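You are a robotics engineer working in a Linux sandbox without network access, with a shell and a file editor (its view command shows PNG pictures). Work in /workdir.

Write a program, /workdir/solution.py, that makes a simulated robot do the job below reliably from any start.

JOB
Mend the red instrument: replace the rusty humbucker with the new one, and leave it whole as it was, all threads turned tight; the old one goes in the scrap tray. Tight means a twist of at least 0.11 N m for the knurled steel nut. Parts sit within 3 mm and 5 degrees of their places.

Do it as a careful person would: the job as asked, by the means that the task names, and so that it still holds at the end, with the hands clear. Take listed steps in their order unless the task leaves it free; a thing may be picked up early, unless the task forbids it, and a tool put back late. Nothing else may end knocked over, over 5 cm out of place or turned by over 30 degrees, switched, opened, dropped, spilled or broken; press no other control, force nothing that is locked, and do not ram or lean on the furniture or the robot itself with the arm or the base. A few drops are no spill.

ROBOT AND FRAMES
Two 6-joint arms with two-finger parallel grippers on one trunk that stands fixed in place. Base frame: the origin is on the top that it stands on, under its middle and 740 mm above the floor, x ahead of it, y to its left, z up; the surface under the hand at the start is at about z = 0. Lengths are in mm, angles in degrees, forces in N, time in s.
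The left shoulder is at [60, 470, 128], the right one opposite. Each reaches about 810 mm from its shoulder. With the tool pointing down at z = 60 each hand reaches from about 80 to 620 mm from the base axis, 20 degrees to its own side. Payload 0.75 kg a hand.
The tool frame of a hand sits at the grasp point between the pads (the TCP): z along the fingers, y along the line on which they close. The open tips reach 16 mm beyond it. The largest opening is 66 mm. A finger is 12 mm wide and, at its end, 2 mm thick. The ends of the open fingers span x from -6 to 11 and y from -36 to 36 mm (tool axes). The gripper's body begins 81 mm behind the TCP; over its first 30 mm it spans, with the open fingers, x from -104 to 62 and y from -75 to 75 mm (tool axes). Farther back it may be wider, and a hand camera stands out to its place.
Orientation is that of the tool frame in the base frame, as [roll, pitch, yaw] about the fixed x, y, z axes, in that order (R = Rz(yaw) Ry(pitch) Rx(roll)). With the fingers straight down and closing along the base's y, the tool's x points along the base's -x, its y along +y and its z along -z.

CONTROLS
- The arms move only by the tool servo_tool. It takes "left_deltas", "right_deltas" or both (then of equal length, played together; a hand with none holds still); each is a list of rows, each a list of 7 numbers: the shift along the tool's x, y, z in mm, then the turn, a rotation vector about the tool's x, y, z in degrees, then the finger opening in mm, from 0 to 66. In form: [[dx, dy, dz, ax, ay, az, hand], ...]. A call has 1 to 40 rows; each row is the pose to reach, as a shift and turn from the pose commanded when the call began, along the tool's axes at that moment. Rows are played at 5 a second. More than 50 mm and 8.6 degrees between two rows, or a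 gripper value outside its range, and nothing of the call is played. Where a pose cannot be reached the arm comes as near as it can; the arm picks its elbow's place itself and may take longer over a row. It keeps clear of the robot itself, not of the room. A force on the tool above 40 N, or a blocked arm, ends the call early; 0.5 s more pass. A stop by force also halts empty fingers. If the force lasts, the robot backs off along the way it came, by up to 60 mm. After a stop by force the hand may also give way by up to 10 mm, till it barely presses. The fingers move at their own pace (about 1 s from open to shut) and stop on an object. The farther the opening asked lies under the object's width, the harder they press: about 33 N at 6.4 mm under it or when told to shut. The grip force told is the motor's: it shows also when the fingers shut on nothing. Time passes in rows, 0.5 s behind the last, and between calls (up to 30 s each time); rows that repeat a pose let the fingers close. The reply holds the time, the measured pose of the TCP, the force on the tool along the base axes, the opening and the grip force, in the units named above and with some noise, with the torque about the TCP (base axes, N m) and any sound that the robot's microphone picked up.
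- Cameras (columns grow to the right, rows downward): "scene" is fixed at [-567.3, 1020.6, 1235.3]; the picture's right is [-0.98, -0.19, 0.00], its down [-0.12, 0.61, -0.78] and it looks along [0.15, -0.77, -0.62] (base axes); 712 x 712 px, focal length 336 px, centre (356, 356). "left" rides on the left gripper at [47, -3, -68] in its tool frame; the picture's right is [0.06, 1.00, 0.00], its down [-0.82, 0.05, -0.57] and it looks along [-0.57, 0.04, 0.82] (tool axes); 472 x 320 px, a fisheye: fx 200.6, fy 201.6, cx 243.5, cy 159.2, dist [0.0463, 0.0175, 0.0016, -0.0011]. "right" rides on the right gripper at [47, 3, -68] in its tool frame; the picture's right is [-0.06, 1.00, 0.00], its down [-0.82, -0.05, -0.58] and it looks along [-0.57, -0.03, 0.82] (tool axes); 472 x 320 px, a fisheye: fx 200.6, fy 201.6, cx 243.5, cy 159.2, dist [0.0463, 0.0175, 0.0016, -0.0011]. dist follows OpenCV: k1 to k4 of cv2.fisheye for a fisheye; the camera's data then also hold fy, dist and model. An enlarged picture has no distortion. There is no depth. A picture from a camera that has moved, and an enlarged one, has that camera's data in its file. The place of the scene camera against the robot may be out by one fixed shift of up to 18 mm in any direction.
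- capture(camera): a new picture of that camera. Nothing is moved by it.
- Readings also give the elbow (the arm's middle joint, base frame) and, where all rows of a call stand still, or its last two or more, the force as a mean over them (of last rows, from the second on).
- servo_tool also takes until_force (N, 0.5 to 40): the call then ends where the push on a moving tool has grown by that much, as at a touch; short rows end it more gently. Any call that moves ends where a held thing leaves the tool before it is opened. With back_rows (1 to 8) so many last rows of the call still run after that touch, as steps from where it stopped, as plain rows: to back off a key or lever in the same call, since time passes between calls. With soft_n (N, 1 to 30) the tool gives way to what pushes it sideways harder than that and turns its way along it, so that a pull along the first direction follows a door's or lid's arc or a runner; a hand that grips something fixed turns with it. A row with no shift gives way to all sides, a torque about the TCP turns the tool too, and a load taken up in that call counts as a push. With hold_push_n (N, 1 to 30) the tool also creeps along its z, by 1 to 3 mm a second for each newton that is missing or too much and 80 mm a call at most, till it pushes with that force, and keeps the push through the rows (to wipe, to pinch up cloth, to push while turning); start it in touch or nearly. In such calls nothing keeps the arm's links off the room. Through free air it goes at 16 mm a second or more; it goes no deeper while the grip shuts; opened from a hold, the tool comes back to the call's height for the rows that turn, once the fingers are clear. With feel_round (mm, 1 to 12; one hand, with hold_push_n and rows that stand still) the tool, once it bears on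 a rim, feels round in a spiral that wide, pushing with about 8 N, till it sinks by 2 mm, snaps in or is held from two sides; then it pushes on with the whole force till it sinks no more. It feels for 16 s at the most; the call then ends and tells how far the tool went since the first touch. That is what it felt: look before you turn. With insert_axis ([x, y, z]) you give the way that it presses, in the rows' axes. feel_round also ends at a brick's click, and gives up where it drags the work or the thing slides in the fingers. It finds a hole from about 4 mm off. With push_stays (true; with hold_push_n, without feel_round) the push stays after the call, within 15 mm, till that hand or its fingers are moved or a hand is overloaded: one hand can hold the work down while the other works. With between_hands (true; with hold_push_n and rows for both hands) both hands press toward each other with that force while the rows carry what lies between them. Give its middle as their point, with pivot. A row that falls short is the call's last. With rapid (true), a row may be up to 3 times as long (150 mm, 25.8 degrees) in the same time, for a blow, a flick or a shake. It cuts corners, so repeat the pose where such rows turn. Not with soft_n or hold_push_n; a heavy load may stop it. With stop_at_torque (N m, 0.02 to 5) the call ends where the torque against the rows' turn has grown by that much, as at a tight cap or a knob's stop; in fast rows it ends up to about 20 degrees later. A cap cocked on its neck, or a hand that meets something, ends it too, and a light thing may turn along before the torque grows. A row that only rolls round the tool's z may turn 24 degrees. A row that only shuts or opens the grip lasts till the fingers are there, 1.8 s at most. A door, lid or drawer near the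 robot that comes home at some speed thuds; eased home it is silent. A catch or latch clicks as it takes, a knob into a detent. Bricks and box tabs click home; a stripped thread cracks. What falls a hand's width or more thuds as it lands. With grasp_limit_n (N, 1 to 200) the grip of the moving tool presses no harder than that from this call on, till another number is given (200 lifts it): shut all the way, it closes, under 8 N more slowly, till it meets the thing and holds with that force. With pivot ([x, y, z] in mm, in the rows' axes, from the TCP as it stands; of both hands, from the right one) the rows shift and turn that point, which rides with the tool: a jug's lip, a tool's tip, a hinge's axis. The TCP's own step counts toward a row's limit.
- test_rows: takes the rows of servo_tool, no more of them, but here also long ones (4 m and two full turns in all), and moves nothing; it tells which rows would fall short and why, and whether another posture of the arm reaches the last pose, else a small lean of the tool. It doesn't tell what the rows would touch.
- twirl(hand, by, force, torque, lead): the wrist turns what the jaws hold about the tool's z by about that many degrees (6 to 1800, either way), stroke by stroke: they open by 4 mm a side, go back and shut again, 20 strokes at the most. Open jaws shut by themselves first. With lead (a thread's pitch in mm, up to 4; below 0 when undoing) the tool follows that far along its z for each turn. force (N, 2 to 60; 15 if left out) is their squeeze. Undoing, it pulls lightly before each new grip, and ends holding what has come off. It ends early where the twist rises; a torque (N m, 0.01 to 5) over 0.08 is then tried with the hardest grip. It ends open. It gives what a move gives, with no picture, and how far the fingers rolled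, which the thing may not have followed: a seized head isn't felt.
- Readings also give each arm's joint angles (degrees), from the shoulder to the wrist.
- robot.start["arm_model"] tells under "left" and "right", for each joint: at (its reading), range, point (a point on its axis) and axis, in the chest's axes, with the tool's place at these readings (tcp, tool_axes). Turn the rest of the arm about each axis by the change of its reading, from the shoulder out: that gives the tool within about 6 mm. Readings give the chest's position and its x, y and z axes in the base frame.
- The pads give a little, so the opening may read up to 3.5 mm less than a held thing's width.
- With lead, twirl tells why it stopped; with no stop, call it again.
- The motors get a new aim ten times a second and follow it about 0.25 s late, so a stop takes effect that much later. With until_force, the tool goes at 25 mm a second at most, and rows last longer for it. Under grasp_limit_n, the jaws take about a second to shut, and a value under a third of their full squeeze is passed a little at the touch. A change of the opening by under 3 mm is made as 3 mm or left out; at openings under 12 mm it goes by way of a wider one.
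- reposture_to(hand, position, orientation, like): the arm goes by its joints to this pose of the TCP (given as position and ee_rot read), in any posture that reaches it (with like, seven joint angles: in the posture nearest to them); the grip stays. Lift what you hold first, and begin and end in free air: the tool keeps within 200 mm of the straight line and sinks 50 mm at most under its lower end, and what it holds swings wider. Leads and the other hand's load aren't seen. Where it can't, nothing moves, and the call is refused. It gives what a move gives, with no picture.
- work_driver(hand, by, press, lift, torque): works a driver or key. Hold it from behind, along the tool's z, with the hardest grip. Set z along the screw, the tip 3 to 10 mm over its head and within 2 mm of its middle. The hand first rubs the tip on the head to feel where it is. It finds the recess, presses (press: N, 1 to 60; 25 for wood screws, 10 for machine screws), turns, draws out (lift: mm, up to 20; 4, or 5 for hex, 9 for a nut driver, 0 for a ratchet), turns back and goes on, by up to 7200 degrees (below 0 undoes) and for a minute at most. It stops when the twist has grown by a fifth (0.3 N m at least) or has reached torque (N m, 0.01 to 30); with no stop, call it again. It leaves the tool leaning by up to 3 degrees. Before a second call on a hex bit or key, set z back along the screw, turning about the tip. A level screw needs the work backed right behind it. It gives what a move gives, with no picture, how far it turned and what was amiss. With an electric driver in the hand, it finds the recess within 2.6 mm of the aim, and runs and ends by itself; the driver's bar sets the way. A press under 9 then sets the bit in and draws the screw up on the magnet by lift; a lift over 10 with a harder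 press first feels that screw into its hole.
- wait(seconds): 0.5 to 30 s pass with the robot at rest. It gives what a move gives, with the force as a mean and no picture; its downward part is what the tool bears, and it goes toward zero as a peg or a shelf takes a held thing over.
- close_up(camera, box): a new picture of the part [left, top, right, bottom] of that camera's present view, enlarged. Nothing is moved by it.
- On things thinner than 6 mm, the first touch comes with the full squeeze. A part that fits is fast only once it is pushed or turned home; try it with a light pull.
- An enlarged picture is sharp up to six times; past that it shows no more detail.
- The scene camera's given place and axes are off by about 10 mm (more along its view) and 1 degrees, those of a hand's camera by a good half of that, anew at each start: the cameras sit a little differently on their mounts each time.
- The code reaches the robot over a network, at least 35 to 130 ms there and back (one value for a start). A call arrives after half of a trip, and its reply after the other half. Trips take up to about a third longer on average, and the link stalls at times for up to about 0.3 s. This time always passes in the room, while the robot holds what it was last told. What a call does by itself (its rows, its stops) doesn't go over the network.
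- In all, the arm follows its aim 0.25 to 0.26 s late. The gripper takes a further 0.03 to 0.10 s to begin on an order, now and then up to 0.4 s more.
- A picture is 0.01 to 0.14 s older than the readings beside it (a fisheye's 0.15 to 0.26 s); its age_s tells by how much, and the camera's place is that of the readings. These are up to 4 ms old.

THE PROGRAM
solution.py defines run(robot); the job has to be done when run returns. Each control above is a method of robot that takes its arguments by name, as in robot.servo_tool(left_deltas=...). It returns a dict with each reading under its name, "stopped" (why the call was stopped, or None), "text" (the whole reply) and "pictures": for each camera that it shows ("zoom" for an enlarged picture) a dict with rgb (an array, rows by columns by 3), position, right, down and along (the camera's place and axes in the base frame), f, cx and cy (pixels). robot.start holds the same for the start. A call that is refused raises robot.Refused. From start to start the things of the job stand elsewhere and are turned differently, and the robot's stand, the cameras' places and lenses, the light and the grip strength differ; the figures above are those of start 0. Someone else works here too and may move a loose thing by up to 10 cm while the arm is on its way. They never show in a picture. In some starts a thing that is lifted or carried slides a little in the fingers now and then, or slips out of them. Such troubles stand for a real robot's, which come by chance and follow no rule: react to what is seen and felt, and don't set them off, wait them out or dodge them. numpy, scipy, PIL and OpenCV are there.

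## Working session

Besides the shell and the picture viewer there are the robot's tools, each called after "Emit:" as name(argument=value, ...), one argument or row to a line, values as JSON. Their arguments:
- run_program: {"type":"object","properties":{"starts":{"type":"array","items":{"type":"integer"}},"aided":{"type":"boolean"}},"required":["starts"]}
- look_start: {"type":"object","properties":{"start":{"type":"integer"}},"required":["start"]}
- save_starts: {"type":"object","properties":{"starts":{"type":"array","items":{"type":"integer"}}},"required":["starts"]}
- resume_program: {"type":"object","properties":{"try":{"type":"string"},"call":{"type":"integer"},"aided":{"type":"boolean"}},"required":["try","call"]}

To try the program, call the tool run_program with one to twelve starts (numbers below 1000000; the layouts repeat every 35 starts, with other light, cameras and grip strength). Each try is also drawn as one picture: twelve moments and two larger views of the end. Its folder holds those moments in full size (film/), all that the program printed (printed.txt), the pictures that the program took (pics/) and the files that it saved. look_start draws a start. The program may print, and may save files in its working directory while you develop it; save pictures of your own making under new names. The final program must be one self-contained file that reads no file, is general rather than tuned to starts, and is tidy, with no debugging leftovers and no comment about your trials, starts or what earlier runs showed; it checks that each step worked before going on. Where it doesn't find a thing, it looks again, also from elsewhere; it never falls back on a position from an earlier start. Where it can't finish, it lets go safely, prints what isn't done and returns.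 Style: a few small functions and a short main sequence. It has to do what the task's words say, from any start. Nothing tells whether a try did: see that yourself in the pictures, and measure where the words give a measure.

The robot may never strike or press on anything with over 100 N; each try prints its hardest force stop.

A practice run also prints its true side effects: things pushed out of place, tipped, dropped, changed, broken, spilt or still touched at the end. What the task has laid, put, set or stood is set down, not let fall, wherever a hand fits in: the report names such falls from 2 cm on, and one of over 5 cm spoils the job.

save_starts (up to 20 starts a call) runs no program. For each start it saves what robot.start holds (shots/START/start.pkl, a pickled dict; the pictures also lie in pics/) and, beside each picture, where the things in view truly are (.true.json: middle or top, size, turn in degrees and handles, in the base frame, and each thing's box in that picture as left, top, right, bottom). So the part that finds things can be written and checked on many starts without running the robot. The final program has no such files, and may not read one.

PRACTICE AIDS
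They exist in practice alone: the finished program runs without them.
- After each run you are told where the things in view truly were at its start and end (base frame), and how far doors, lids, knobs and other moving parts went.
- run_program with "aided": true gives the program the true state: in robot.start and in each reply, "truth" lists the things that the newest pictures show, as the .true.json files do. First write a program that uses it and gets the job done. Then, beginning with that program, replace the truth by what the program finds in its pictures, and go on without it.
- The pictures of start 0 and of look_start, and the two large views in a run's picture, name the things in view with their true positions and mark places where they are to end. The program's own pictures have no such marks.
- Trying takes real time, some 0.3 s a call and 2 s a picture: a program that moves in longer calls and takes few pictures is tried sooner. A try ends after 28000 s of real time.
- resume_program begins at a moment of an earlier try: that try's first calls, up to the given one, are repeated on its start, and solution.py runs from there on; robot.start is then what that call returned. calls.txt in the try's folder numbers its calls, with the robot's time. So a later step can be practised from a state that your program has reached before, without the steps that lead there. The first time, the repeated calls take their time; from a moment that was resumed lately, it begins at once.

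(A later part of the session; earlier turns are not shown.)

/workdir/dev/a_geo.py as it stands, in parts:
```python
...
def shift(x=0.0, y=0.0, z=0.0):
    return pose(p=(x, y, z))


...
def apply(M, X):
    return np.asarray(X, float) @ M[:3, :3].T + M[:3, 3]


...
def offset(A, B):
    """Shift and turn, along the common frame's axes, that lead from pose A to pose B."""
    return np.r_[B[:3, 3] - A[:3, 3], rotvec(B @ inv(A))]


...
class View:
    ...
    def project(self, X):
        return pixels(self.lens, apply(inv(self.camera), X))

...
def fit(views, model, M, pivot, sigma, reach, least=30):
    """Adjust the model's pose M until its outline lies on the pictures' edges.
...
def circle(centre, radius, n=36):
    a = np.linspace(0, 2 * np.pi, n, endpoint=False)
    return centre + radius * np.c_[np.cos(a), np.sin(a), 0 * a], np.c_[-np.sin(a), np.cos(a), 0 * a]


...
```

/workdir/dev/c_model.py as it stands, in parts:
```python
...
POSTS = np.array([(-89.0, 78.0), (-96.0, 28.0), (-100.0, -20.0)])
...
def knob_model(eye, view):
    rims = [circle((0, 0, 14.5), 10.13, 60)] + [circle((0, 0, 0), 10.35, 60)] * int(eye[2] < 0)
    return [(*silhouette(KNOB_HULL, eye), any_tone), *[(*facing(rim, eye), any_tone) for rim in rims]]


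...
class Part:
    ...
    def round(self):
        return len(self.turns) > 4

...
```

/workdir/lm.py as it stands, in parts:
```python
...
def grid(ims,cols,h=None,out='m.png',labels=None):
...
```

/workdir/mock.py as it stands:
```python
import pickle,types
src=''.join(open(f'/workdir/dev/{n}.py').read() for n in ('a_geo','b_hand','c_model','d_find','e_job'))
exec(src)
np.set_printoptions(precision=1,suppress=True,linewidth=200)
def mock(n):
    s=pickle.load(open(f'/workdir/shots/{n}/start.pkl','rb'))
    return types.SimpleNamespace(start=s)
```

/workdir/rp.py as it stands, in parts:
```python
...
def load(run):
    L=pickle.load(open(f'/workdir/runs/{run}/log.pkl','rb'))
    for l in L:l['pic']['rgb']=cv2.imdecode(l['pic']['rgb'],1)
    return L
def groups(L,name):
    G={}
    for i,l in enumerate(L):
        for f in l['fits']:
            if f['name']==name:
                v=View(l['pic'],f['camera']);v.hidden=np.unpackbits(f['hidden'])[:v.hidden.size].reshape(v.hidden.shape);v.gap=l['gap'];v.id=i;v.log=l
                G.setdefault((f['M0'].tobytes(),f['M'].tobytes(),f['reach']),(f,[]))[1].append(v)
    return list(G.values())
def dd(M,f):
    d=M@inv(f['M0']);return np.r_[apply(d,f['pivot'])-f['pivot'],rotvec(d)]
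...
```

```bash
cd /workdir && cat dev/e_job.py
```

```text
# ---------------------------------------------------------------- handling parts

class Bench:
    """The two hands, the instrument's pose G, and the loose parts."""

    def __init__(self, robot):
        self.left, self.right = self.hands = [Hand(robot, side) for side in ("left", "right")]
        self.left.team = self.right.team = self.hands
        self.G, self.model = None, closed_model
        self.plate, self.rusty, self.new, self.tray = map(replace, (COVER, RUSTY, NEW, TRAY))
        self.nuts, self.knobs = [replace(NUT) for _ in POSTS], [replace(KNOB) for _ in POSTS[:2]]

    def fix(self, hand, views=None):
        return hand.fix(self.model, self.G, views)

    def hand_for(self, post):
        """The left hand, or the right one where the post is too far for it; the other is kept away."""
        far = norm(apply(self.G, (*POSTS[post], 0))[:2] - self.left.pivots[1, :2]) > 560
        hand, other = self.hands[::-1] if far else self.hands
        rest(other)
        return hand

    def obstacles(self, but=None):
        parts = [self.plate, self.rusty, self.new, self.tray, *self.nuts, *self.knobs]
        held = [hand.part for hand in self.hands]
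        tops = [apply(part.pose, at_height(part.footprint, part.top)) for part in parts
                if part.pose is not None and part is not but and part not in held]
        return tops + [apply(self.G, outline) for outline in (BODY, *CLAMPS)]

    def search(self, hand, part):
        """Find a part from above, beginning where it was seen last."""
        near = np.array([260, -260]) if part.pose is None else part.pose[:2, 3]
        body = covered([apply(self.G, BODY)])
        others = covered(self.obstacles(part)[1:-4])
        distance = norm(GRID - near, axis=-1)
        allowed = ~others * (~body if part.pose is None else ramp(distance, 500, 120))
        for lookout in lookouts(hand, near):
            hand.travel(lookout, None if hand.part else 66)
            views = hand.look_around()
            self.fix(hand, views)
            floor = body * BODY_TOP - part.hull[:, 2].min()
            for M in likely_places(top_view(views, floor + 0.8 * part.top), part, allowed, 5):
                seen = hand.see(part, shift(z=floor[tuple(cells(M[:3, 3])[::-1])]) @ M, 7)
                if seen is not None:
                    part.pose = seen
                    return
        raise Failed(f"the {part.name} is nowhere to be seen")

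    def free_spot(self, hand, room, *grasps):
        """A pose on the bare mat, with so much room round it, where the hand can use these grasps."""
        wish = apply(self.G, (-120, 190, 0) if hand is self.left else (-140, -330, 0))[:2]
        for lookout in lookouts(hand, wish):
            hand.travel(lookout)
            views = hand.look_around()
            self.fix(hand, views)
            rgb, taken = top_view(views, 0), covered(self.obstacles())
            hue, distance = rgb / (rgb.sum(-1, keepdims=True) + 1), norm(GRID - wish, axis=-1)
            mat = np.median(hue[rgb.any(-1) & ~taken & (distance < 150)], axis=0)
            bare = (norm(cv2.blur(hue, (3, 3)) - mat, axis=-1) < 0.05) & ~taken
            free = cv2.distanceTransform(bare.astype(np.uint8), cv2.DIST_L2, 5) * CELL > room
            free &= (GRID[..., 0] > 170) & (distance < 200)
            while free.any():
                spot = shift(*GRID[free][distance[free].argmin()]) @ spin(z=heading(self.G))
                if all(hand.can_reach(spot @ grasp) for grasp in grasps):
                    return spot
                free &= norm(GRID - spot[:2, 3], axis=-1) > 25
        raise Failed("there is no free spot on the mat")

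    def choose_grasp(self, hand, part):
        """The plainest grasp of a loose part that is in reach and has room for the fingers."""
        obstacles, shape = self.obstacles(part), hand_shape(part.width + 10)
        for need in (4.0, 1.0, -2.0):
            for _, turn, grasp in grasps(part):
                goal = part.pose @ spin(z=turn) @ grasp
                if clearance(apply(goal, shape), obstacles) > need and hand.can_reach(goal):
                    part.pose = part.pose @ spin(z=turn)
                    return grasp, part.width + (10 if need < 4 or grasp[2, 2] > -0.99 or grasp[0, 3] else 12)
        raise Failed(f"the {part.name} lies out of the {hand.side} hand's reach")

    def approach(self, hand, part, grasp, opening):
        """Bring the open fingers round a part, looking again on the way."""
        for back, doubt in ((60, 9), (part.top - grasp[2, 3] + TIP + 8, 3)):
            hand.travel(part.pose @ grasp @ shift(z=-back), opening)
            if part.pose[2, 3] + part.top > BODY_TOP:
                self.fix(hand)
            seen = hand.see(part, part.pose, doubt)
            if seen is None:
                raise Lost(f"the {part.name} is not where it was")
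            part.pose = seen
        hand.reach(part.pose @ grasp, (1.0, 1.5))

    def take(self, hand, part, grasp, opening):
        self.approach(hand, part, grasp, opening)
        if abs(hand.grip(0) - part.width) > 2.5:
            raise Lost(f"the fingers missed the {part.name}")
        hand.part, hand.held = part, inv(hand.pose) @ part.pose
        hand.move(shift(z=30) @ hand.pose, pace=3)
        if part is not self.plate:
            hand.see_held()

    def release(self, hand):
        """Open the fingers and draw them back."""
        if hand.part:
            hand.part.pose = hand.pose @ hand.held
        hand.part = None
        hand.grip(min(max(hand.opening, hand.gap + 11), 66))
        hand.move(hand.pose @ shift(z=-40), pace=10)

    def set_down(self, hand, spot):
        part, goal = hand.part, spot @ inv(hand.held)
        hand.travel(shift(z=30) @ goal)
        if hand.feel(shift(z=-20) @ goal, 6):
            raise Failed(f"the {part.name} found nothing to rest on")
        self.release(hand)
        seen = hand.see(part, part.pose, 4)
        if seen is None:
            raise Lost(f"the {part.name} is not where it was set down")
        part.pose = seen

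    def handle(self, hand, part, deliver, seated=False):
        """Take a part and deliver it; whenever it gets away, find it and begin again."""
        for _ in range(6):
            try:
                if hand.part is not part and seated:
                    self.take(hand, part, part.grasp, part.width + 14)
                elif hand.part is not part:
                    grasp, opening = self.choose_grasp(hand, part)
                    if norm(offset(grasp, part.grasp)) > 1:
                        spot = self.free_spot(hand, part.width + 16, grasp, part.grasp)
                        self.take(hand, part, grasp, opening)
                        self.set_down(hand, spot)
                        continue
                    self.take(hand, part, grasp, opening)
                return deliver()
            except (Lost, Blocked) as trouble:
                print("Trying again:", trouble)
                if hand.part:
                    hand.rise()
                else:
                    self.release(hand)
                    self.search(hand, part)
                    seated = False
        raise Failed(f"the {part.name} got away again and again")

    def insert(self, hand, seat, entry, watcher=None, point=(0, 0, 0)):
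        """Lower the held part onto its seat; where it catches on a rim, feel round or aim again."""
        def observe():
            if not watcher:
                self.fix(hand)
            hand.see_held(watcher)

        def seated():
            miss = offset(seat @ shift(*point), hand.pose @ hand.held @ shift(*point))
            return norm(miss[:2]) < 3 and miss[2] < 2.2

        def goal(height):
            return shift(z=height) @ seat @ inv(hand.held)

        hand.travel(goal(entry + 20))
        observe()
        for attempt in range(6):
            for within in ((1.5, 2), (0.7, 2)):
                hand.reach(goal(entry), within, apply(hand.held, point))
                observe()
            hand.feel(goal(-1), 8)
            upright = (hand.aim[:3, :3].T @ (0, 0, -1)).tolist()
            if not seated() and (attempt or hand.part.width > 30):
                hand.press(5, feel_round=3, insert_axis=upright)
            if seated():
                hand.press(5, insert_axis=upright)
                hand.see_held(watcher)
                if seated():
                    return
            hand.move(shift(z=entry + 4 - offset(seat, hand.pose @ hand.held)[2]) @ hand.pose, pace=4)
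            hand.see_held(watcher)
        raise Failed(f"the {hand.part.name} does not go into its place")

    def check_seated(self, hand, part, seat):
        seen = hand.see(part, seat, 2)
        if seen is None or norm(offset(seat, seen)[:2]) > 3 or abs(offset(seat, seen)[2]) > 2:
            raise Lost(f"the {part.name} does not sit in its place")
        part.pose = seen


def rest(hand):
    goal = down((300, 260 if hand.side == "left" else -280, 220))
    if norm(offset(hand.pose, goal)) > 30:
        hand.travel(goal)


def regrip(hand, axis, height, angle):
    """Turn the open fingers back to this wrist angle and shut them on the nut."""
    hand.grip(28)
    hand.roll(angle)
    goal = down((*axis, height + TIP), heading(hand.pose))
    miss = offset(hand.pose, goal)
    if norm(miss[:2]) > 1.3 or abs(miss[2]) > 1.5:
        hand.reach(goal, (1, 1.3))
    if abs(hand.grip(0) - NUT.width) > 2.5:
        raise Lost("the nut is not on its post")


def tightening_stroke(hand, idle):
    """Turn the gripped nut on, slowly once it resists; returns the greatest twist that it took."""
    start, twists = hand.pose, []
    while hand.joints[5] > -160:
        step = min(4 if twists else 22, hand.joints[5] + 165)
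        hand.roll(hand.joints[5] - step, rise=-step / 360)
        twist = hand.twist(1) - np.median(idle)
        if twists or twist > 0.05:
            twist = hand.twist(6) - np.median(idle)
        if max(twists + [twist]) < 0.09 and twist < 0.05:
            idle.append(twist + np.median(idle))
            start, twists = hand.pose, []
            continue
        twists.append(twist)
        slipped = norm(offset(start, hand.pose)[:2]) > 3 or twist < max(twists) - 0.06
        if twist > 0.165 or sum(twists[-2:]) > 2 * 0.14 or slipped or len(twists) > 12:
            break
    return max(twists, default=0.0)


# ---------------------------------------------------------------- the steps of the job

def find_instrument(bench):
    hand = bench.left
    for arm in bench.hands:
        rest(arm)
        for lean in (0, 20, -15):
            arm.move(arm.pose @ spin(y=-lean))
            if arm.calibrate():
                break
        else:
            raise Failed(f"the {arm.side} camera does not show the fingers")
    for lookout in lookouts(hand, (360, 60)):
        hand.travel(lookout)
        views = hand.look_around()
        for M in likely_places(top_view(views, PLATE_TOP), COVER, 1, 2):
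            if hand.fix(closed_model, M, views):
                break
        else:
            continue
        # The wrist's reading may be degrees out, so take the instrument's heading from a move along it.
        ends = []
        for place in ((-90, 170, 170), (-90, 40, 150)):
            hand.travel(M @ down(place))
            if hand.fix(closed_model, M):
                ends.append((hand.read[:3, 3], hand.pose[:3, 3]))
        if len(ends) == 2:
            (read, seen), (read_to, seen_to) = ends
            turn = np.degrees(np.angle(complex(*(read_to - read)[:2]) / complex(*(seen_to - seen)[:2])))
            correction = nudge(np.r_[(read_to - seen_to)[:2], 0, 0, 0, turn], seen_to)
            bench.G, hand.error = correction @ M, offset(hand.read, correction @ hand.pose)
            bench.plate.pose, bench.rusty.pose = bench.G, bench.G @ PICKUP_SEAT
            for parts, height in ((bench.nuts, PLATE_TOP), (bench.knobs, KNOB_SEAT)):
                for part, post in zip(parts, POSTS):
                    part.pose = bench.G @ shift(*post, height)
            return
    raise Failed("the red instrument is nowhere to be seen")


def find_supplies(bench):
    rest(bench.left)
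    bench.search(bench.right, bench.tray)
    bench.search(bench.right, bench.new)


def pull_knob(bench, k):
    hand = bench.hand_for(k)
    spot = bench.free_spot(hand, 38, KNOB.grasp)
    bench.handle(hand, bench.knobs[k], lambda: bench.set_down(hand, spot), seated=True)


def undo_nut(bench, k):
    hand, nut = bench.hand_for(k), bench.nuts[k]
    spot = bench.free_spot(hand, 38, NUT.grasp)
    for height in (100, 72):
        hand.travel(nut.pose @ shift(z=height - 54) @ nut.grasp, 28)
        if not bench.fix(hand):
            raise Failed("the instrument is not where it was")
    hand.reach(nut.pose @ shift(z=2) @ nut.grasp, (1, 2))
    home = hand.joints[5]
    for stroke in range(12):
        regrip(hand, nut.pose[:2, 3], PLATE_TOP + 2 + min(0.9 * stroke, 4.6), -165)
        hand.roll(165, rise=0.9)
        if stroke > 5 and hand.feel(shift(z=9) @ hand.pose, 12):
            break
    else:
        raise Failed("the nut does not come off its thread")
    hand.part, hand.held = nut, inv(nut.grasp)

    def park():
        if hand.part is nut and abs(hand.joints[5]) > 150:
            hand.feel(shift(z=22) @ hand.pose, 12)
            hand.roll(home)
            hand.see_held()
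        bench.set_down(hand, spot)
    bench.handle(hand, nut, park)


def hold_plate_aside(bench):
    hand = bench.left
    hand.travel(bench.G @ shift(-40, 210, 64) @ inv(hand.held))


def lift_plate(bench):
    def aside():
        bench.model = open_model
        hold_plate_aside(bench)
    rest(bench.right)
    bench.handle(bench.left, bench.plate, aside, seated=True)


def scrap_rusty(bench):
    hand, tray = bench.right, bench.tray

    def into_tray():
        for _ in range(4):
            turn = min(tray.turns, key=lambda turn: abs(wrap(heading(tray.pose) + turn + 90)))
            spot = tray.pose @ spin(z=turn) @ shift(0, -12, 4)
            hand.travel(raised(spot @ inv(hand.held)))
            seen = hand.see(tray, tray.pose, 9)
            if seen is None:
                bench.search(hand, tray)
            elif norm(offset(tray.pose, seen)[:2]) < 20:
                spot, tray.pose = seen @ inv(tray.pose) @ spot, seen
                return bench.set_down(hand, spot)
            else:
                tray.pose = seen
        raise Failed("the scrap tray does not stay put")
    bench.handle(hand, bench.rusty, into_tray, seated=True)


def fit_new(bench):
    hand, seat = bench.right, bench.G @ PICKUP_SEAT

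    def into_cavity():
        bench.insert(hand, seat, 20)
        bench.release(hand)
        bench.fix(hand)
        bench.check_seated(hand, bench.new, seat)
    bench.handle(hand, bench.new, into_cavity)


def refit_plate(bench):
    hand, watcher = bench.left, bench.right
    for place in ((-126, -117, 170), (-110, -140, 190), (-140, -100, 160)):
        watcher.travel(bench.G @ down(place, 60), 66)
        watcher.anchor()
        if bench.fix(watcher):
            break
    else:
        raise Failed("the instrument is not where it was")

    def onto_posts():
        bench.insert(hand, bench.G, 28, watcher, (*POSTS[1], PLATE_TOP))
        bench.release(hand)
        bench.check_seated(watcher, bench.plate, bench.G)
    bench.handle(hand, bench.plate, onto_posts)
    bench.model = closed_model


def do_up_nut(bench, k):
    hand, nut = bench.hand_for(k), bench.nuts[k]
    seat = bench.G @ shift(*POSTS[k], PLATE_TOP)

    def onto_thread():
        bench.insert(hand, shift(z=5) @ seat, 20 if k < 2 else 9)
        axis, home, hand.part = (hand.pose @ hand.held)[:2, 3], hand.joints[5], None
        nut.pose, idle, tries = seat, [0.02] * 3, 0
        for stroke in range(13):
            regrip(hand, axis, PLATE_TOP + max(6.5 - 0.9 * stroke, 2.5), 165)
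            if stroke < 5:
                hand.roll(-165, rise=-0.9)
                continue
            twist = tightening_stroke(hand, idle)
            tries += twist > 0.08
            if twist > 0.14 or tries > 2:
                break
        hand.anchor()
        bench.release(hand)
        hand.roll(home)
        bench.fix(hand)
        bench.check_seated(hand, nut, seat)
        if twist < 0.115:
            raise Failed(f"the nut took a twist of only {twist:.2f} N m")
    bench.handle(hand, nut, onto_thread)


def push_knob_on(bench, k):
    hand, knob = bench.hand_for(k), bench.knobs[k]
    seat = shift(*bench.nuts[k].pose[:2, 3], KNOB_SEAT) @ spin(z=heading(bench.G))

    def onto_shaft():
        bench.insert(hand, shift(z=0.5) @ seat, 15)
        bench.release(hand)
        bench.fix(hand)
        bench.check_seated(hand, knob, seat)
        top = shift(*knob.pose[:2, 3], KNOB_SEAT + knob.top) @ down((-2.5, 0, TIP), heading(bench.G)) @ shift(x=-5)
        for force in (23, 28, 30):
            hand.move(shift(z=12) @ top, 6)
            hand.reach(shift(z=4) @ top, (1, 2))
            hand.feel(shift(z=-3) @ top, 6)
            snapped = "heard" in hand.press(force, 2)["text"]
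            hand.move(shift(z=25) @ top, pace=10)
            if snapped:
                hand.grip(30)
                bench.fix(hand)
                return bench.check_seated(hand, knob, seat)
        raise Failed("the knob does not snap home")
    bench.handle(hand, knob, onto_shaft)


def clear_hands(bench):
    for hand in bench.hands:
        rest(hand)


def steps():
    return [("find", find_instrument), ("supplies", find_supplies),
            *[(f"pull{k}", pull_knob, k) for k in range(2)],
            *[(f"undo{k}", undo_nut, k) for k in range(3)],
            ("lift", lift_plate), ("scrap", scrap_rusty), ("new", fit_new), ("refit", refit_plate),
            *[(f"nut{k}", do_up_nut, k) for k in range(3)],
            *[(f"knob{k}", push_knob_on, k) for k in range(2)],
            ("clear", clear_hands)]
```

```bash
cd /workdir && cat q2.py sh.py sm.sh pr.sh tr.py res.py ed.py; ls runs | tail -12; python3 l2.py | head -40
```

```text
"""rank of the true parts among the finder's candidates, over logged lookout views"""
import sys
exec(open('/workdir/rp.py').read().split("if __name__")[0])
NAMES={'dome knob':KNOB,'knurled steel nut':NUT,'new humbucker':NEW,'rusty humbucker':RUSTY}
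from collections import defaultdict
R=defaultdict(list)
for run in sys.argv[1:]:
    L=load(run);seen=set()
    gy=-62.6 if run.endswith('31') else -12.6
    for name in ('closed_model','open_model'):
      for f,vs in groups(L,name):
        l=vs[0].log
        if l['pose'][2,3]<190 or l['tag']=='find' or vs[0].id in seen or f['share']<.68:continue
        seen.add(vs[0].id)
        G=f['M0'];T=shift(365.4,gy,0)@inv(G)
        for v in vs:v.camera=T@((G@inv(f['M'])) if f['share']>.68 else np.eye(4))@v.camera
        G=T@G;body=covered([apply(G,BODY)]);plate=covered([apply(G,PLATE)])
        th=l['truth'] or [];th=th['things'] if isinstance(th,dict) else th
        for nm,part in NAMES.items():
            ts=[t for t in th if t['name']==nm and 'centre' in t and (t['centre'][2]<20 or t['tilt']>5) and sum(v.shows(np.array([t['centre']])+[(0,0,0),(10,10,0),(-10,-10,0)]).all() for v in vs) and norm(np.array(t['centre'][:2])-l['pose'][:2,3])<250]
            if not ts:continue
            rgb=top_view(vs,body*BODY_TOP+0.8*part.top)
            for t in ts:
                c=np.array(t['centre'][:2]);al=ramp(norm(GRID-c-(40,40),axis=-1),400,100)
                d=[norm(M[:2,3]-c) for M in likely_places(rgb,foreign(rgb,(~body,body&~plate,plate&(name=='closed_model'))),part,al,12)]
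                k=next((i for i,x in enumerate(d) if x<14),99);R[nm].append(k)
                if k>5:print(run,vs[0].id,nm,t['centre'],t['tilt'],k,round(min(d,default=0)))
                else:R[nm+' err'].append(round(d[k]))
for k,v in R.items():print(k,np.unique(v,return_counts=True))
"""show logged views: sh.py RUN id id ... [-c cols] [-H h]"""
import sys,pickle,cv2,numpy as np,argparse
from lm import grid
exec(open('/workdir/dev/a_geo.py').read())
def load(run):
    L=pickle.load(open(f'/workdir/runs/{run}/log.pkl','rb'))
    for l in L:l['pic']['rgb']=cv2.imdecode(l['pic']['rgb'],1)
    return L
def overlay(l,fits=True):
    im=l['pic']['rgb'].copy()
    for f,col in zip(l['fits'] if fits else [],[(0,255,0),(255,0,255),(0,255,255),(255,128,0)]*5):
        v=View(l['pic'],f['camera'])
        for X in f['edges']:
            for a in v.project(X)[v.shows(X)]: cv2.circle(im,tuple((a*16).round().astype(int)),12,col,-1,cv2.LINE_AA,4)
    return im
if __name__=='__main__':
    p=argparse.ArgumentParser();p.add_argument('run');p.add_argument('ids',nargs='*',type=int);p.add_argument('-c',type=int,default=4);p.add_argument('-H',type=int,default=330);p.add_argument('-n',action='store_true');a=p.parse_args()
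    L=load(a.run);ids=a.ids or range(len(L))
    grid([overlay(L[i],not a.n) for i in ids],a.c,a.H,labels=[f'{i} {L[i]["tag"]}' for i in ids])
#!/bin/bash
# sm.sh RUNPREFIX : one line per start + troubles
for d in /workdir/runs/$1_start*; do echo "$(basename $d): $(grep -E 'FAILED|FINISHED' $d/printed.txt | head -1 | cut -c1-260) [$(grep '^==' $d/printed.txt | tail -1)]"; grep -E '^Trying|fix False|see_held False' $d/printed.txt | cut -c1-100 | sort | uniq -c; grep -A25 'CRASH' $d/printed.txt | grep -v '^$' | tail -7; done
#!/bin/bash
# pr.sh RUN [sed-range] [width]
grep -v '^$' /workdir/runs/$1/printed.txt | grep -v limber | sed -n "${2:-1,\$}p" | cut -c1-${3:-200}
"""tr.py RUN NAME : the true track of things of that name, from the logged pictures"""
import sys,pickle
L=pickle.load(open(f'/workdir/runs/{sys.argv[1]}/log.pkl','rb'));last=None
for i,l in enumerate(L):
    T=l['truth'] or [];T=T['things'] if isinstance(T,dict) else T
    if len(sys.argv)>3 and l['tag'] not in sys.argv[3:]:continue
    r=[(t['centre'],t['yaw'],t.get('tilt'),t.get('foot_top_z')) for t in T if sys.argv[2] in t['name'] and 'centre' in t]
    if r and r!=last: print(i,l['tag'],l['call'],r);last=r
"""res.py RUN STEP : append resume state to solution.py, print the call number"""
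import sys,pickle,base64
C=pickle.load(open(f'/workdir/runs/{sys.argv[1]}/check.pkl','rb'))
if len(sys.argv)<3: print({k:v[0] for k,v in C.items()}); sys.exit()
n,b=C[sys.argv[2]]
open('/workdir/solution.py','a').write(f'\nRESUME = {(sys.argv[2],n,base64.b64encode(b).decode())!r}\n')
print('resume',sys.argv[1],'call',n)
def sub(p,*pairs):
    p='/workdir/dev/'+p+'.py';s=open(p).read()
    for a,b in pairs:
        if isinstance(a,tuple):
            i=s.index(a[0]);j=s.index(a[1],i);s=s[:i]+b+s[j:]
        else:
            assert a in s,a
            s=s.replace(a,b)
    open(p,'w').write(s)
040_start0
040_start3
041_start0
041_start3
042_start0
042_start3
043_start0
043_start1
043_start27
043_start3
043_start31
043_start8
 0 new [ 169. -265.]   235 body   61 tray   61 | tray [319.0, -349.0] 9 leaflet [616.0, -102.0] -3 end y -312.0
 1 new [ 253. -275.]   177 body    1 tray  201 | tray [519.0, -424.0] 5 leaflet [623.0, -112.0] -2 end y -322.0
 2 new [ 267. -391.]    14 body  100 tray   77 | tray [433.0, -359.0] -11 leaflet [630.0, -209.0] 0 end y -419.0
 3 new [ 237. -276.]   174 body   11 tray   66 | tray [375.0, -360.0] 1 leaflet [620.0, -174.0] 3 end y -384.0
 4 new [ 174. -270.]   -64 body   56 tray   89 | tray [332.0, -386.0] -82
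 5 new [ 272. -349.]   -34 body   62 tray   61 | tray [410.0, -416.0] -4 leaflet [610.0, -142.0] -3 end y -352.0
 6 new [ 273. -289.]   188 body   12 tray   58 | tray [364.0, -426.0] 2 leaflet [617.0, -191.0] -3 end y -401.0
 7 new [ 124. -293.]   195 body  118 tray  329 | tray [527.0, -414.0] -1 leaflet [610.0, -68.0] 0 end y -278.0
 8 new [  78. -312.]    39 body  167 tray  204 | tray [362.0, -381.0] -21 leaflet [622.0, -113.0] 1 end y -323.0
 9 new [ 193. -332.]    88 body   85 tray   73 | tray [357.0, -387.0] 7
10 new [ 190. -351.]    20 body  102 tray  104 | tray [377.0, -356.0] -10 leaflet [608.0, -133.0] 1 end y -343.0
11 new [ 215. -429.]   119 body  159 tray  198 | tray [500.0, -393.0] -2
12 new [ 214. -368.]    13 body  102 tray   80 | tray [377.0, -353.0] 23 leaflet [618.0, -163.0] 4 end y -373.0
13 new [ 294. -349.]   105 body   52 tray   49 | tray [431.0, -416.0] 2 leaflet [597.0, -64.0] 3 end y -274.0
14 new [ 197. -245.]     2 body   28 tray   89 | tray [368.0, -344.0] 22 leaflet [628.0, -214.0] -2 end y -424.0
15 new [  86. -244.]     6 body  132 tray  211 | tray [361.0, -364.0] -7 leaflet [629.0, -167.0] 0 end y -377.0
16 new [ 286. -292.]    36 body   15 tray   45 | tray [374.0, -421.0] -6 leaflet [598.0, -184.0] 1 end y -394.0
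17 new [ 150. -329.]   -18 body  107 tray   97 | tray [343.0, -373.0] 25 leaflet [602.0, -61.0] 8 end y -271.0
18 new [  61. -158.]   244 body  134 tray  236 | tray [320.0, -390.0] 100 leaflet [600.0, -168.0] -1 end y -378.0
19 new [ 193. -292.]   -47 body   52 tray  144 | tray [410.0, -386.0] -7 leaflet [617.0, -127.0] 5 end y -337.0
20 new [ 122. -244.]   103 body   90 tray  165 | tray [355.0, -352.0] 258 leaflet [610.0, -57.0] -3 end y -267.0
21 new [ 256. -347.]   -45 body   71 tray  171 | tray [518.0, -422.0] 9 leaflet [609.0, -71.0] -1 end y -281.0
22 new [ 160. -305.]   -83 body   84 tray  119 | tray [382.0, -352.0] 20 leaflet [609.0, -187.0] 4 end y -397.0
23 new [ 178. -193.]    75 body   22 tray  182 | tray [377.0, -407.0] -12 leaflet [612.0, -87.0] -3 end y -297.0
24 new [ 165. -306.]    68 body   86 tray   54 | tray [310.0, -365.0] 5 leaflet [615.0, -94.0] 3 end y -304.0
25 new [ 277. -338.]   -59 body   50 tray   39 | tray [400.0, -414.0] 1 leaflet [600.0, -157.0] 0 end y -367.0
26 new [ 131. -137.]   -78 body   66 tray  250 | tray [399.0, -354.0] 33 leaflet [619.0, -129.0] -3 end y -339.0
27 new [191.  10.]    86 body   25 tray  219 | tray [204.0, -309.0] 215 leaflet [605.0, -102.0] 3 end y -312.0
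28 new [  94. -134.]    93 body  104 tray  247 | tray [297.0, -423.0] 0 leaflet [627.0, -79.0] -1 end y -289.0
29 new [ 157. -212.]   -12 body   52 tray  152 | tray [371.0, -356.0] 15 leaflet [611.0, -205.0] 4 end y -415.0
30 new [ 202. -308.]   102 body   58 tray  124 | tray [408.0, -399.0] -1 leaflet [601.0, -167.0] 2 end y -377.0
31 new [ 137. -188.]   116 body   61 tray  198 | tray [287.0, -438.0] 143 leaflet [608.0, -117.0] 5 end y -327.0
32 new [ 168. -298.]   -15 body   74 tray  168 | tray [412.0, -388.0] 4 leaflet [597.0, -81.0] 1 end y -291.0
33 new [181. -46.]    52 body   35 tray  198 | tray [275.0, -337.0] -13 leaflet [603.0, -131.0] 1 end y -341.0
34 new [ 227. -301.]   224 body   46 tray  100 | tray [410.0, -328.0] -7 leaflet [616.0, -139.0] 3 end y -349.0
```

```bash
cd /workdir && ls runs/043_start27 | head -20; cat rp.py; cat q3.py; cat lm.py; ls runs/043_start27/film
```

```text
calls.txt
check.pkl
film
film.png
log.pkl
moves.pkl
pics
printed.txt
solution.py
"""replay logged fits with the present models: rp.py RUN NAME"""
import sys
exec(open('/workdir/mock.py').read())
np.set_printoptions(precision=2)
def load(run):
    L=pickle.load(open(f'/workdir/runs/{run}/log.pkl','rb'))
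    for l in L:l['pic']['rgb']=cv2.imdecode(l['pic']['rgb'],1)
    return L
def groups(L,name):
    G={}
    for i,l in enumerate(L):
        for f in l['fits']:
            if f['name']==name:
                v=View(l['pic'],f['camera']);v.hidden=np.unpackbits(f['hidden'])[:v.hidden.size].reshape(v.hidden.shape);v.gap=l['gap'];v.id=i;v.log=l
                G.setdefault((f['M0'].tobytes(),f['M'].tobytes(),f['reach']),(f,[]))[1].append(v)
    return list(G.values())
def dd(M,f):
    d=M@inv(f['M0']);return np.r_[apply(d,f['pivot'])-f['pivot'],rotvec(d)]
def resid(views,model,M,k):
    """median signed offset in mm-ish px of the k-th edge group"""
    J,pl,w=measure(views,lambda e,v:[model(e,v)[k]],M,M[:3,3],3)
    ok=w[:,0]>.2
    if ok.sum()<4:return (0,np.nan)
    return int(ok.sum()),round(float(np.median(pl[ok,0]/norm(J[ok,:2],axis=1))),2)
if __name__=='__main__':
    L=load(sys.argv[1]);model=globals()[sys.argv[2]]
    for f,vs in groups(L,sys.argv[2]):
        M,sh=fit(vs,model,f['M0'],f['pivot'],f['sigma'],f['reach'])
        print([v.id for v in vs],vs[0].log['pose'][:3,3].round(),f"{f['share']:.2f}",dd(f['M'],f),f'| {sh:.2f}',dd(M,f)-dd(f['M'],f),*[resid(vs,model,M,int(k)) for k in sys.argv[3:]])
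exec(open('/workdir/rp.py').read().split("if __name__")[0])
from lm import grid
ims=[]
for run,i,part,c in (('043_start27',73,RUSTY,(366,-14)),('043_start27',80,RUSTY,(366,-14)),('043_start1',15,NEW,(253,-275)),('043_start0',185,KNOB,(200,200)),('043_start31',55,KNOB,(269,-32))):
    L=load(run);gy=-62.6 if run.endswith('31') else -12.6
    f,vs=[g for n in ('closed_model','open_model') for g in groups(L,n) if g[1][0].id==i][0]
    G=f['M0'];T=shift(365.4,gy,0)@inv(G)
    for v in vs:v.camera=T@((G@inv(f['M'])) if f['share']>.68 else np.eye(4))@v.camera
    body=covered([apply(T@G,BODY)]);rgb=top_view(vs,body*BODY_TOP+0.8*part.top)
    half=int(norm(part.footprint,axis=1).max()/CELL)+8;plate=covered([apply(T@G,PLATE)]);o=foreign(rgb,(~body,body&~plate,plate&(f['name']=='closed_model')))*rgb.any(-1)
    r,k=cells(np.array(c))[::-1];sl=np.s_[r-55:r+55,k-55:k+55]
    ims.append(np.vstack([rgb[sl],np.dstack([o[sl]*255]*3)]).astype(np.uint8));print(run,i,f['share'])
grid(ims,5,400)
import pickle,sys,numpy as np,cv2
def grid(ims,cols,h=None,out='m.png',labels=None):
    if h: ims=[cv2.resize(i,(int(i.shape[1]*h/i.shape[0]),h),interpolation=cv2.INTER_AREA if h<i.shape[0] else cv2.INTER_CUBIC) for i in ims]
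    W=max(i.shape[1] for i in ims);H=max(i.shape[0] for i in ims);rows=-(-len(ims)//cols)
    m=np.zeros((H*rows,W*cols,3),np.uint8)
    for k,i in enumerate(ims):
        i=np.ascontiguousarray(i).copy()
        cv2.putText(i,str(labels[k] if labels is not None else k),(3,14),0,.45,(255,255,0),1)
        m[k//cols*H:k//cols*H+i.shape[0],k%cols*W:k%cols*W+i.shape[1]]=i
    cv2.imwrite(out,m[...,::-1])
00_0s.png
01_22s.png
02_59s.png
03_81s.png
04_104s.png
05_130s.png
06_183s.png
07_230s.png
08_287s.png
09_362s.png
10_499s.png
11_582s.png
```

View /workdir/runs/043_start27/film.png

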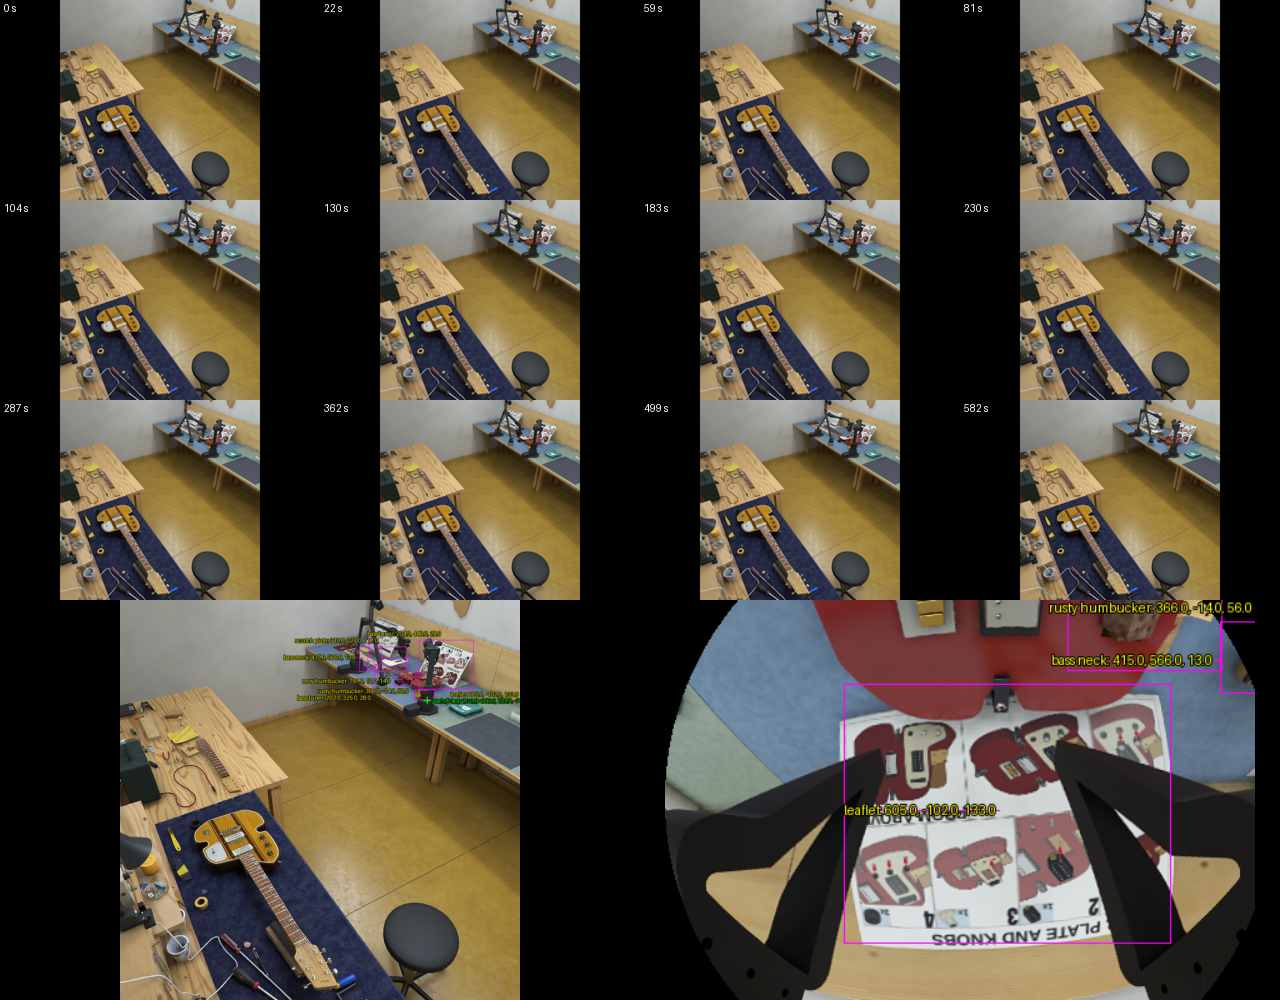

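```bash
cd /workdir && cat mock.py | head -30; cat > q4.py <<'E'
"""old vs new share of part models on logged fits"""
import sys,time
exec(open('/workdir/rp.py').read().split("if __name__")[0])
for name in sys.argv[1].split(','):
  out=[];t=time.time()
  for run in sys.argv[2:]:
    L=load(run)
    for f,vs in groups(L,name):
        M,sh=fit(vs,globals()[name],f['M0'],f['pivot'],f['sigma'],f['reach'])
        out.append((f['share'],sh,*(dd(M,f)-dd(f['M'],f))))
        if (f['share']>.55)!=(sh>.55) or (sh>.55 and norm(out[-1][2:5])>1.5):print(' ',run,vs[0].id,vs[0].log['tag'],np.array(out[-1]).round(2))
  o=np.array(out);g=o[:,0]>.55
  print(name,len(o),'s/fit',round((time.time()-t)/len(o),2),'old',np.percentile(o[g,0],[5,50]),'new',np.percentile(o[g,1],[5,50]),'false',np.sort(o[~g,1])[-6:],'rms',np.sqrt(np.median(o[g,2:]**2,0)))
E
python3 q4.py nut_model,knob_model 043_start{0,1,3,8,27,31} 2>&1 | tail -50
```

```text
import pickle,types
src=''.join(open(f'/workdir/dev/{n}.py').read() for n in ('a_geo','b_hand','c_model','d_find','e_job'))
exec(src)
np.set_printoptions(precision=1,suppress=True,linewidth=200)
def mock(n):
    s=pickle.load(open(f'/workdir/shots/{n}/start.pkl','rb'))
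    return types.SimpleNamespace(start=s)
  043_start3 136 nut0 [ 0.5   0.57 -0.57  0.05  0.53  0.48  3.64  0.  ]
  043_start3 175 nut0 [ 0.67  0.57  4.05 -1.22 -0.78  0.07 -0.41 -0.  ]
nut_model 117 s/fit 0.05 old [0.66 0.84] new [0.64 0.8 ] false [0.34 0.34 0.35 0.36 0.37 0.57] rms [0.2  0.04 0.25 0.2  0.42 0.  ]
  043_start0 42 pull0 [ 0.97  0.99 -0.9  -0.16  2.18  0.43 -2.6  -0.  ]
  043_start1 28 pull0 [ 0.91  0.87 -1.09  0.15  1.87 -0.25 -3.72 -0.  ]
  043_start1 38 pull1 [ 0.9   0.89 -1.    0.13  1.78 -0.18 -3.76 -0.  ]
  043_start3 32 pull0 [ 0.87  0.89 -1.11 -0.    1.65 -0.55 -3.97 -0.  ]
  043_start3 39 pull1 [ 0.96  0.92 -0.89  0.03  2.23 -0.26 -2.6  -0.  ]
  043_start3 42 pull1 [ 0.9   0.92 -1.12 -0.03  1.64 -0.33 -3.99 -0.  ]
  043_start27 23 pull0 [ 0.9   0.93 -1.03 -0.07  1.87 -0.22 -3.19  0.  ]
  043_start27 30 pull1 [ 0.96  0.98 -0.83 -0.05  2.26  0.05 -2.47 -0.  ]
  043_start27 33 pull1 [ 0.9   0.93 -1.   -0.07  1.87 -0.52 -3.41 -0.  ]
  043_start31 45 pull1 [ 0.4   0.64 16.11  2.59  1.46  3.91 -1.12 -0.  ]
  043_start31 54 pull1 [ 0.55  0.57  0.12 -0.14 -0.1   0.11 -0.26 -0.  ]
  043_start31 60 pull1 [ 0.55  0.5  -1.75  3.25  1.85 -2.11 -1.03  0.  ]
knob_model 100 s/fit 0.05 old [0.84 0.93] new [0.81 0.89] false [0.51 0.51 0.54 0.54 0.57 0.64] rms [0.12 0.03 0.29 0.23 0.31 0.  ]
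```

```bash
cd /workdir && cat > q5.py <<'E'
"""errors of knob fits on the post against the model place"""
import sys,time
exec(open('/workdir/rp.py').read().split("if __name__")[0])
from lm import grid
ims=[]
for run in sys.argv[1:]:
    L=load(run);G=[f['M0'] for l in L if l['tag']=='pull0' for f in l['fits'] if f['name']=='closed_model'][0]
    for f,vs in groups(L,'knob_model'):
        l=vs[0].log
        if l['tag'] not in('pull0','pull1') or f['share']<.6:continue
        T=G@shift(*POSTS[int(l['tag'][-1])],62)
        if norm(offset(T,f['M'])[:3])>6:continue
        M,sh=fit(vs,knob_model,f['M0'],f['pivot'],f['sigma'],f['reach'])
        print(run[4:],vs[0].id,round(l['pose'][2,3]),offset(T,f['M'])[:5].round(1),offset(T,M)[:5].round(1),round(sh,2))
        if len(ims)<4:
            im=vs[0].rgb.astype(np.uint8).copy()
            for X,_,_ in knob_model(apply(inv(T),vs[0].camera[:3,3]),vs[0]):
                for a in vs[0].project(apply(T,X)):cv2.circle(im,tuple((a*16).round().astype(int)),14,(0,255,0),-1,cv2.LINE_AA,4)
            ims.append(im)
grid(ims,2,470)
E
rm -f m.png; python3 q5.py 043_start{1,3,27}
```

```text
start1 25 140 [ 0.3 -0.1  0.1 -0.1 -0.5] [ 0.2 -0.1  0.2  0.2 -0.5] 0.91
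start1 28 108 [ 0.1 -0.5  1.2  0.4 -0.2] [-0.4 -0.4  3.1  0.2 -3.9] 0.87
start1 35 141 [ 0.3 -0.  -0.1  0.3 -0.6] [ 0.3 -0.   0.   0.2 -0.4] 0.91
start1 38 108 [ 0.2 -0.1 -0.   0.1 -0.1] [-0.2 -0.   1.8 -0.1 -3.9] 0.89
start3 29 144 [ 0.4  0.  -0.4  0.2 -0.8] [ 0.3 -0.1 -0.3 -0.2 -0.7] 0.89
start3 32 103 [ 0.4 -0.1 -0.2  0.5 -0.6] [-0.1 -0.2  1.5 -0.1 -4.6] 0.89
start3 39 147 [ 0.   0.4 -0.6  0.2 -0.4] [-0.4  0.4  1.7 -0.1 -3. ] 0.92
start3 42 103 [ 0.4 -0.1 -0.3  0.7 -0.4] [-0.1 -0.2  1.3  0.3 -4.4] 0.92
start27 20 142 [ 0.2  0.1  0.6  0.3 -0.6] [ 0.1  0.1  0.9  0.3 -0.5] 0.97
start27 23 104 [-0.  -0.2  1.2  0.8 -0.5] [-0.6 -0.3  3.   0.6 -3.6] 0.93
start27 30 143 [-0.   0.3  0.1  0.5 -0.4] [-0.5  0.3  2.3  0.5 -2.9] 0.98
start27 33 104 [ 0.2 -0.   0.4  0.8 -0.4] [-0.3 -0.2  2.3  0.3 -3.9] 0.93
```

View /workdir/m.png

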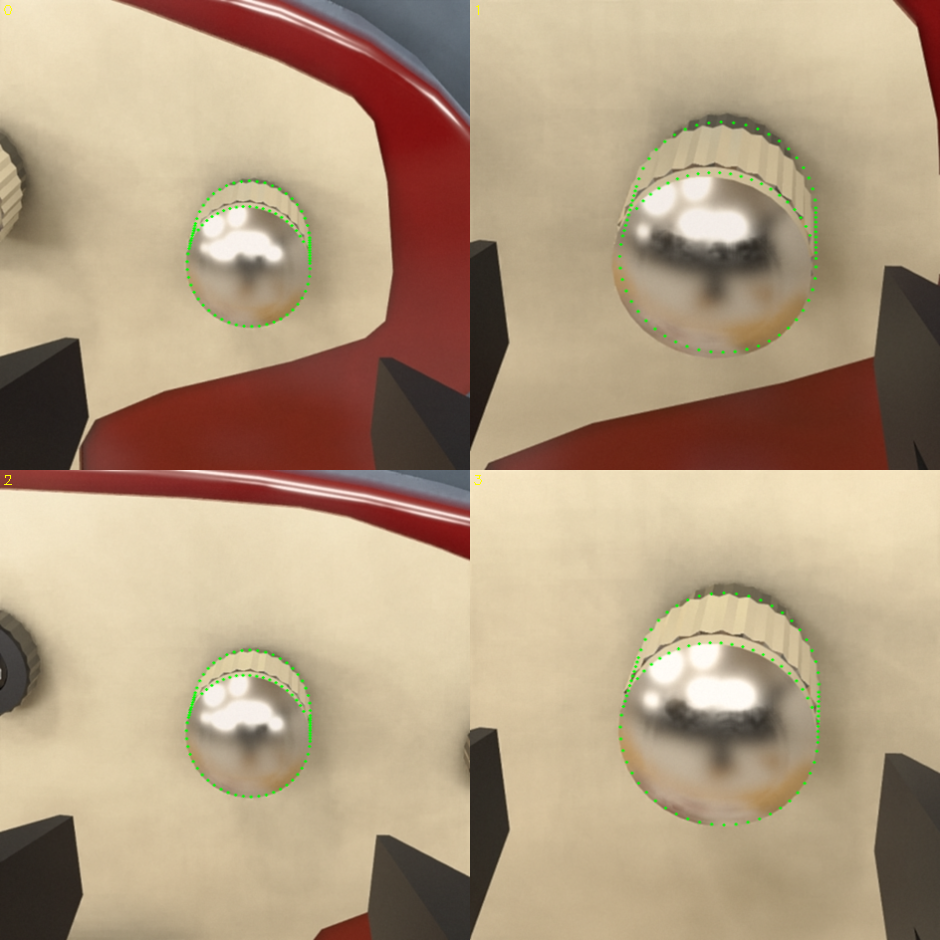

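```bash
cd /workdir && grep -n -A6 'def knob_model\|def nut_model' runs/043_start0/solution.py; cat > q6.py <<'E'
exec(open('/workdir/rp.py').read().split("if __name__")[0])
from lm import grid
ims=[]
for run,tags in (('043_start0',('pull0','knob0')),('043_start31',('pull1',))):
    L=load(run)
    for f,vs in groups(L,'knob_model'):
        l=vs[0].log
        if l['tag'] in tags: ims.append((vs[0].id,l['pic']['rgb']))
print([i for i,_ in ims])
ims=ims[:18]
grid([i for _,i in ims],6,210,labels=[i for i,_ in ims])
E
rm -f m.png; python3 q6.py
```

```text
711:def nut_model(eye, view):
712-    return [(*circle((0, 0, 8), 5.0, 36), any_tone), (*circle((0, 0, 8), 8.22, 48), any_tone),
713-            (*arc((0, 0, 0.34), 8.56, eye, 1), any_tone)]
714-
715-
716:def knob_model(eye, view):
717-    return [(*circle((0, 0, 14.5), 10.13, 60), any_tone), (*arc((0, 0, 0), 10.35, eye, 1), any_tone)]
718-
719-
720-def tray_model(eye, view):
721-    X, along = prism(rectangle(-65, 65, -65, 65, spacing=3, trim=12), 0, 30, eye)
722-    return [(X, along, yellow_tone)]
[42, 45, 46, 47, 183, 184, 187, 188, 189, 190, 191, 194, 195, 196, 197, 198, 201, 202, 203, 204, 205, 208, 209, 210, 211, 212, 215, 216, 217, 218, 219, 222, 223, 224, 225, 226, 37, 40, 43, 44, 45, 46, 47, 50, 51, 52, 53, 54, 57, 58, 59, 60, 61, 64, 65, 66, 67, 68, 71, 72, 73, 74, 75, 78, 79, 80, 81, 82]
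```

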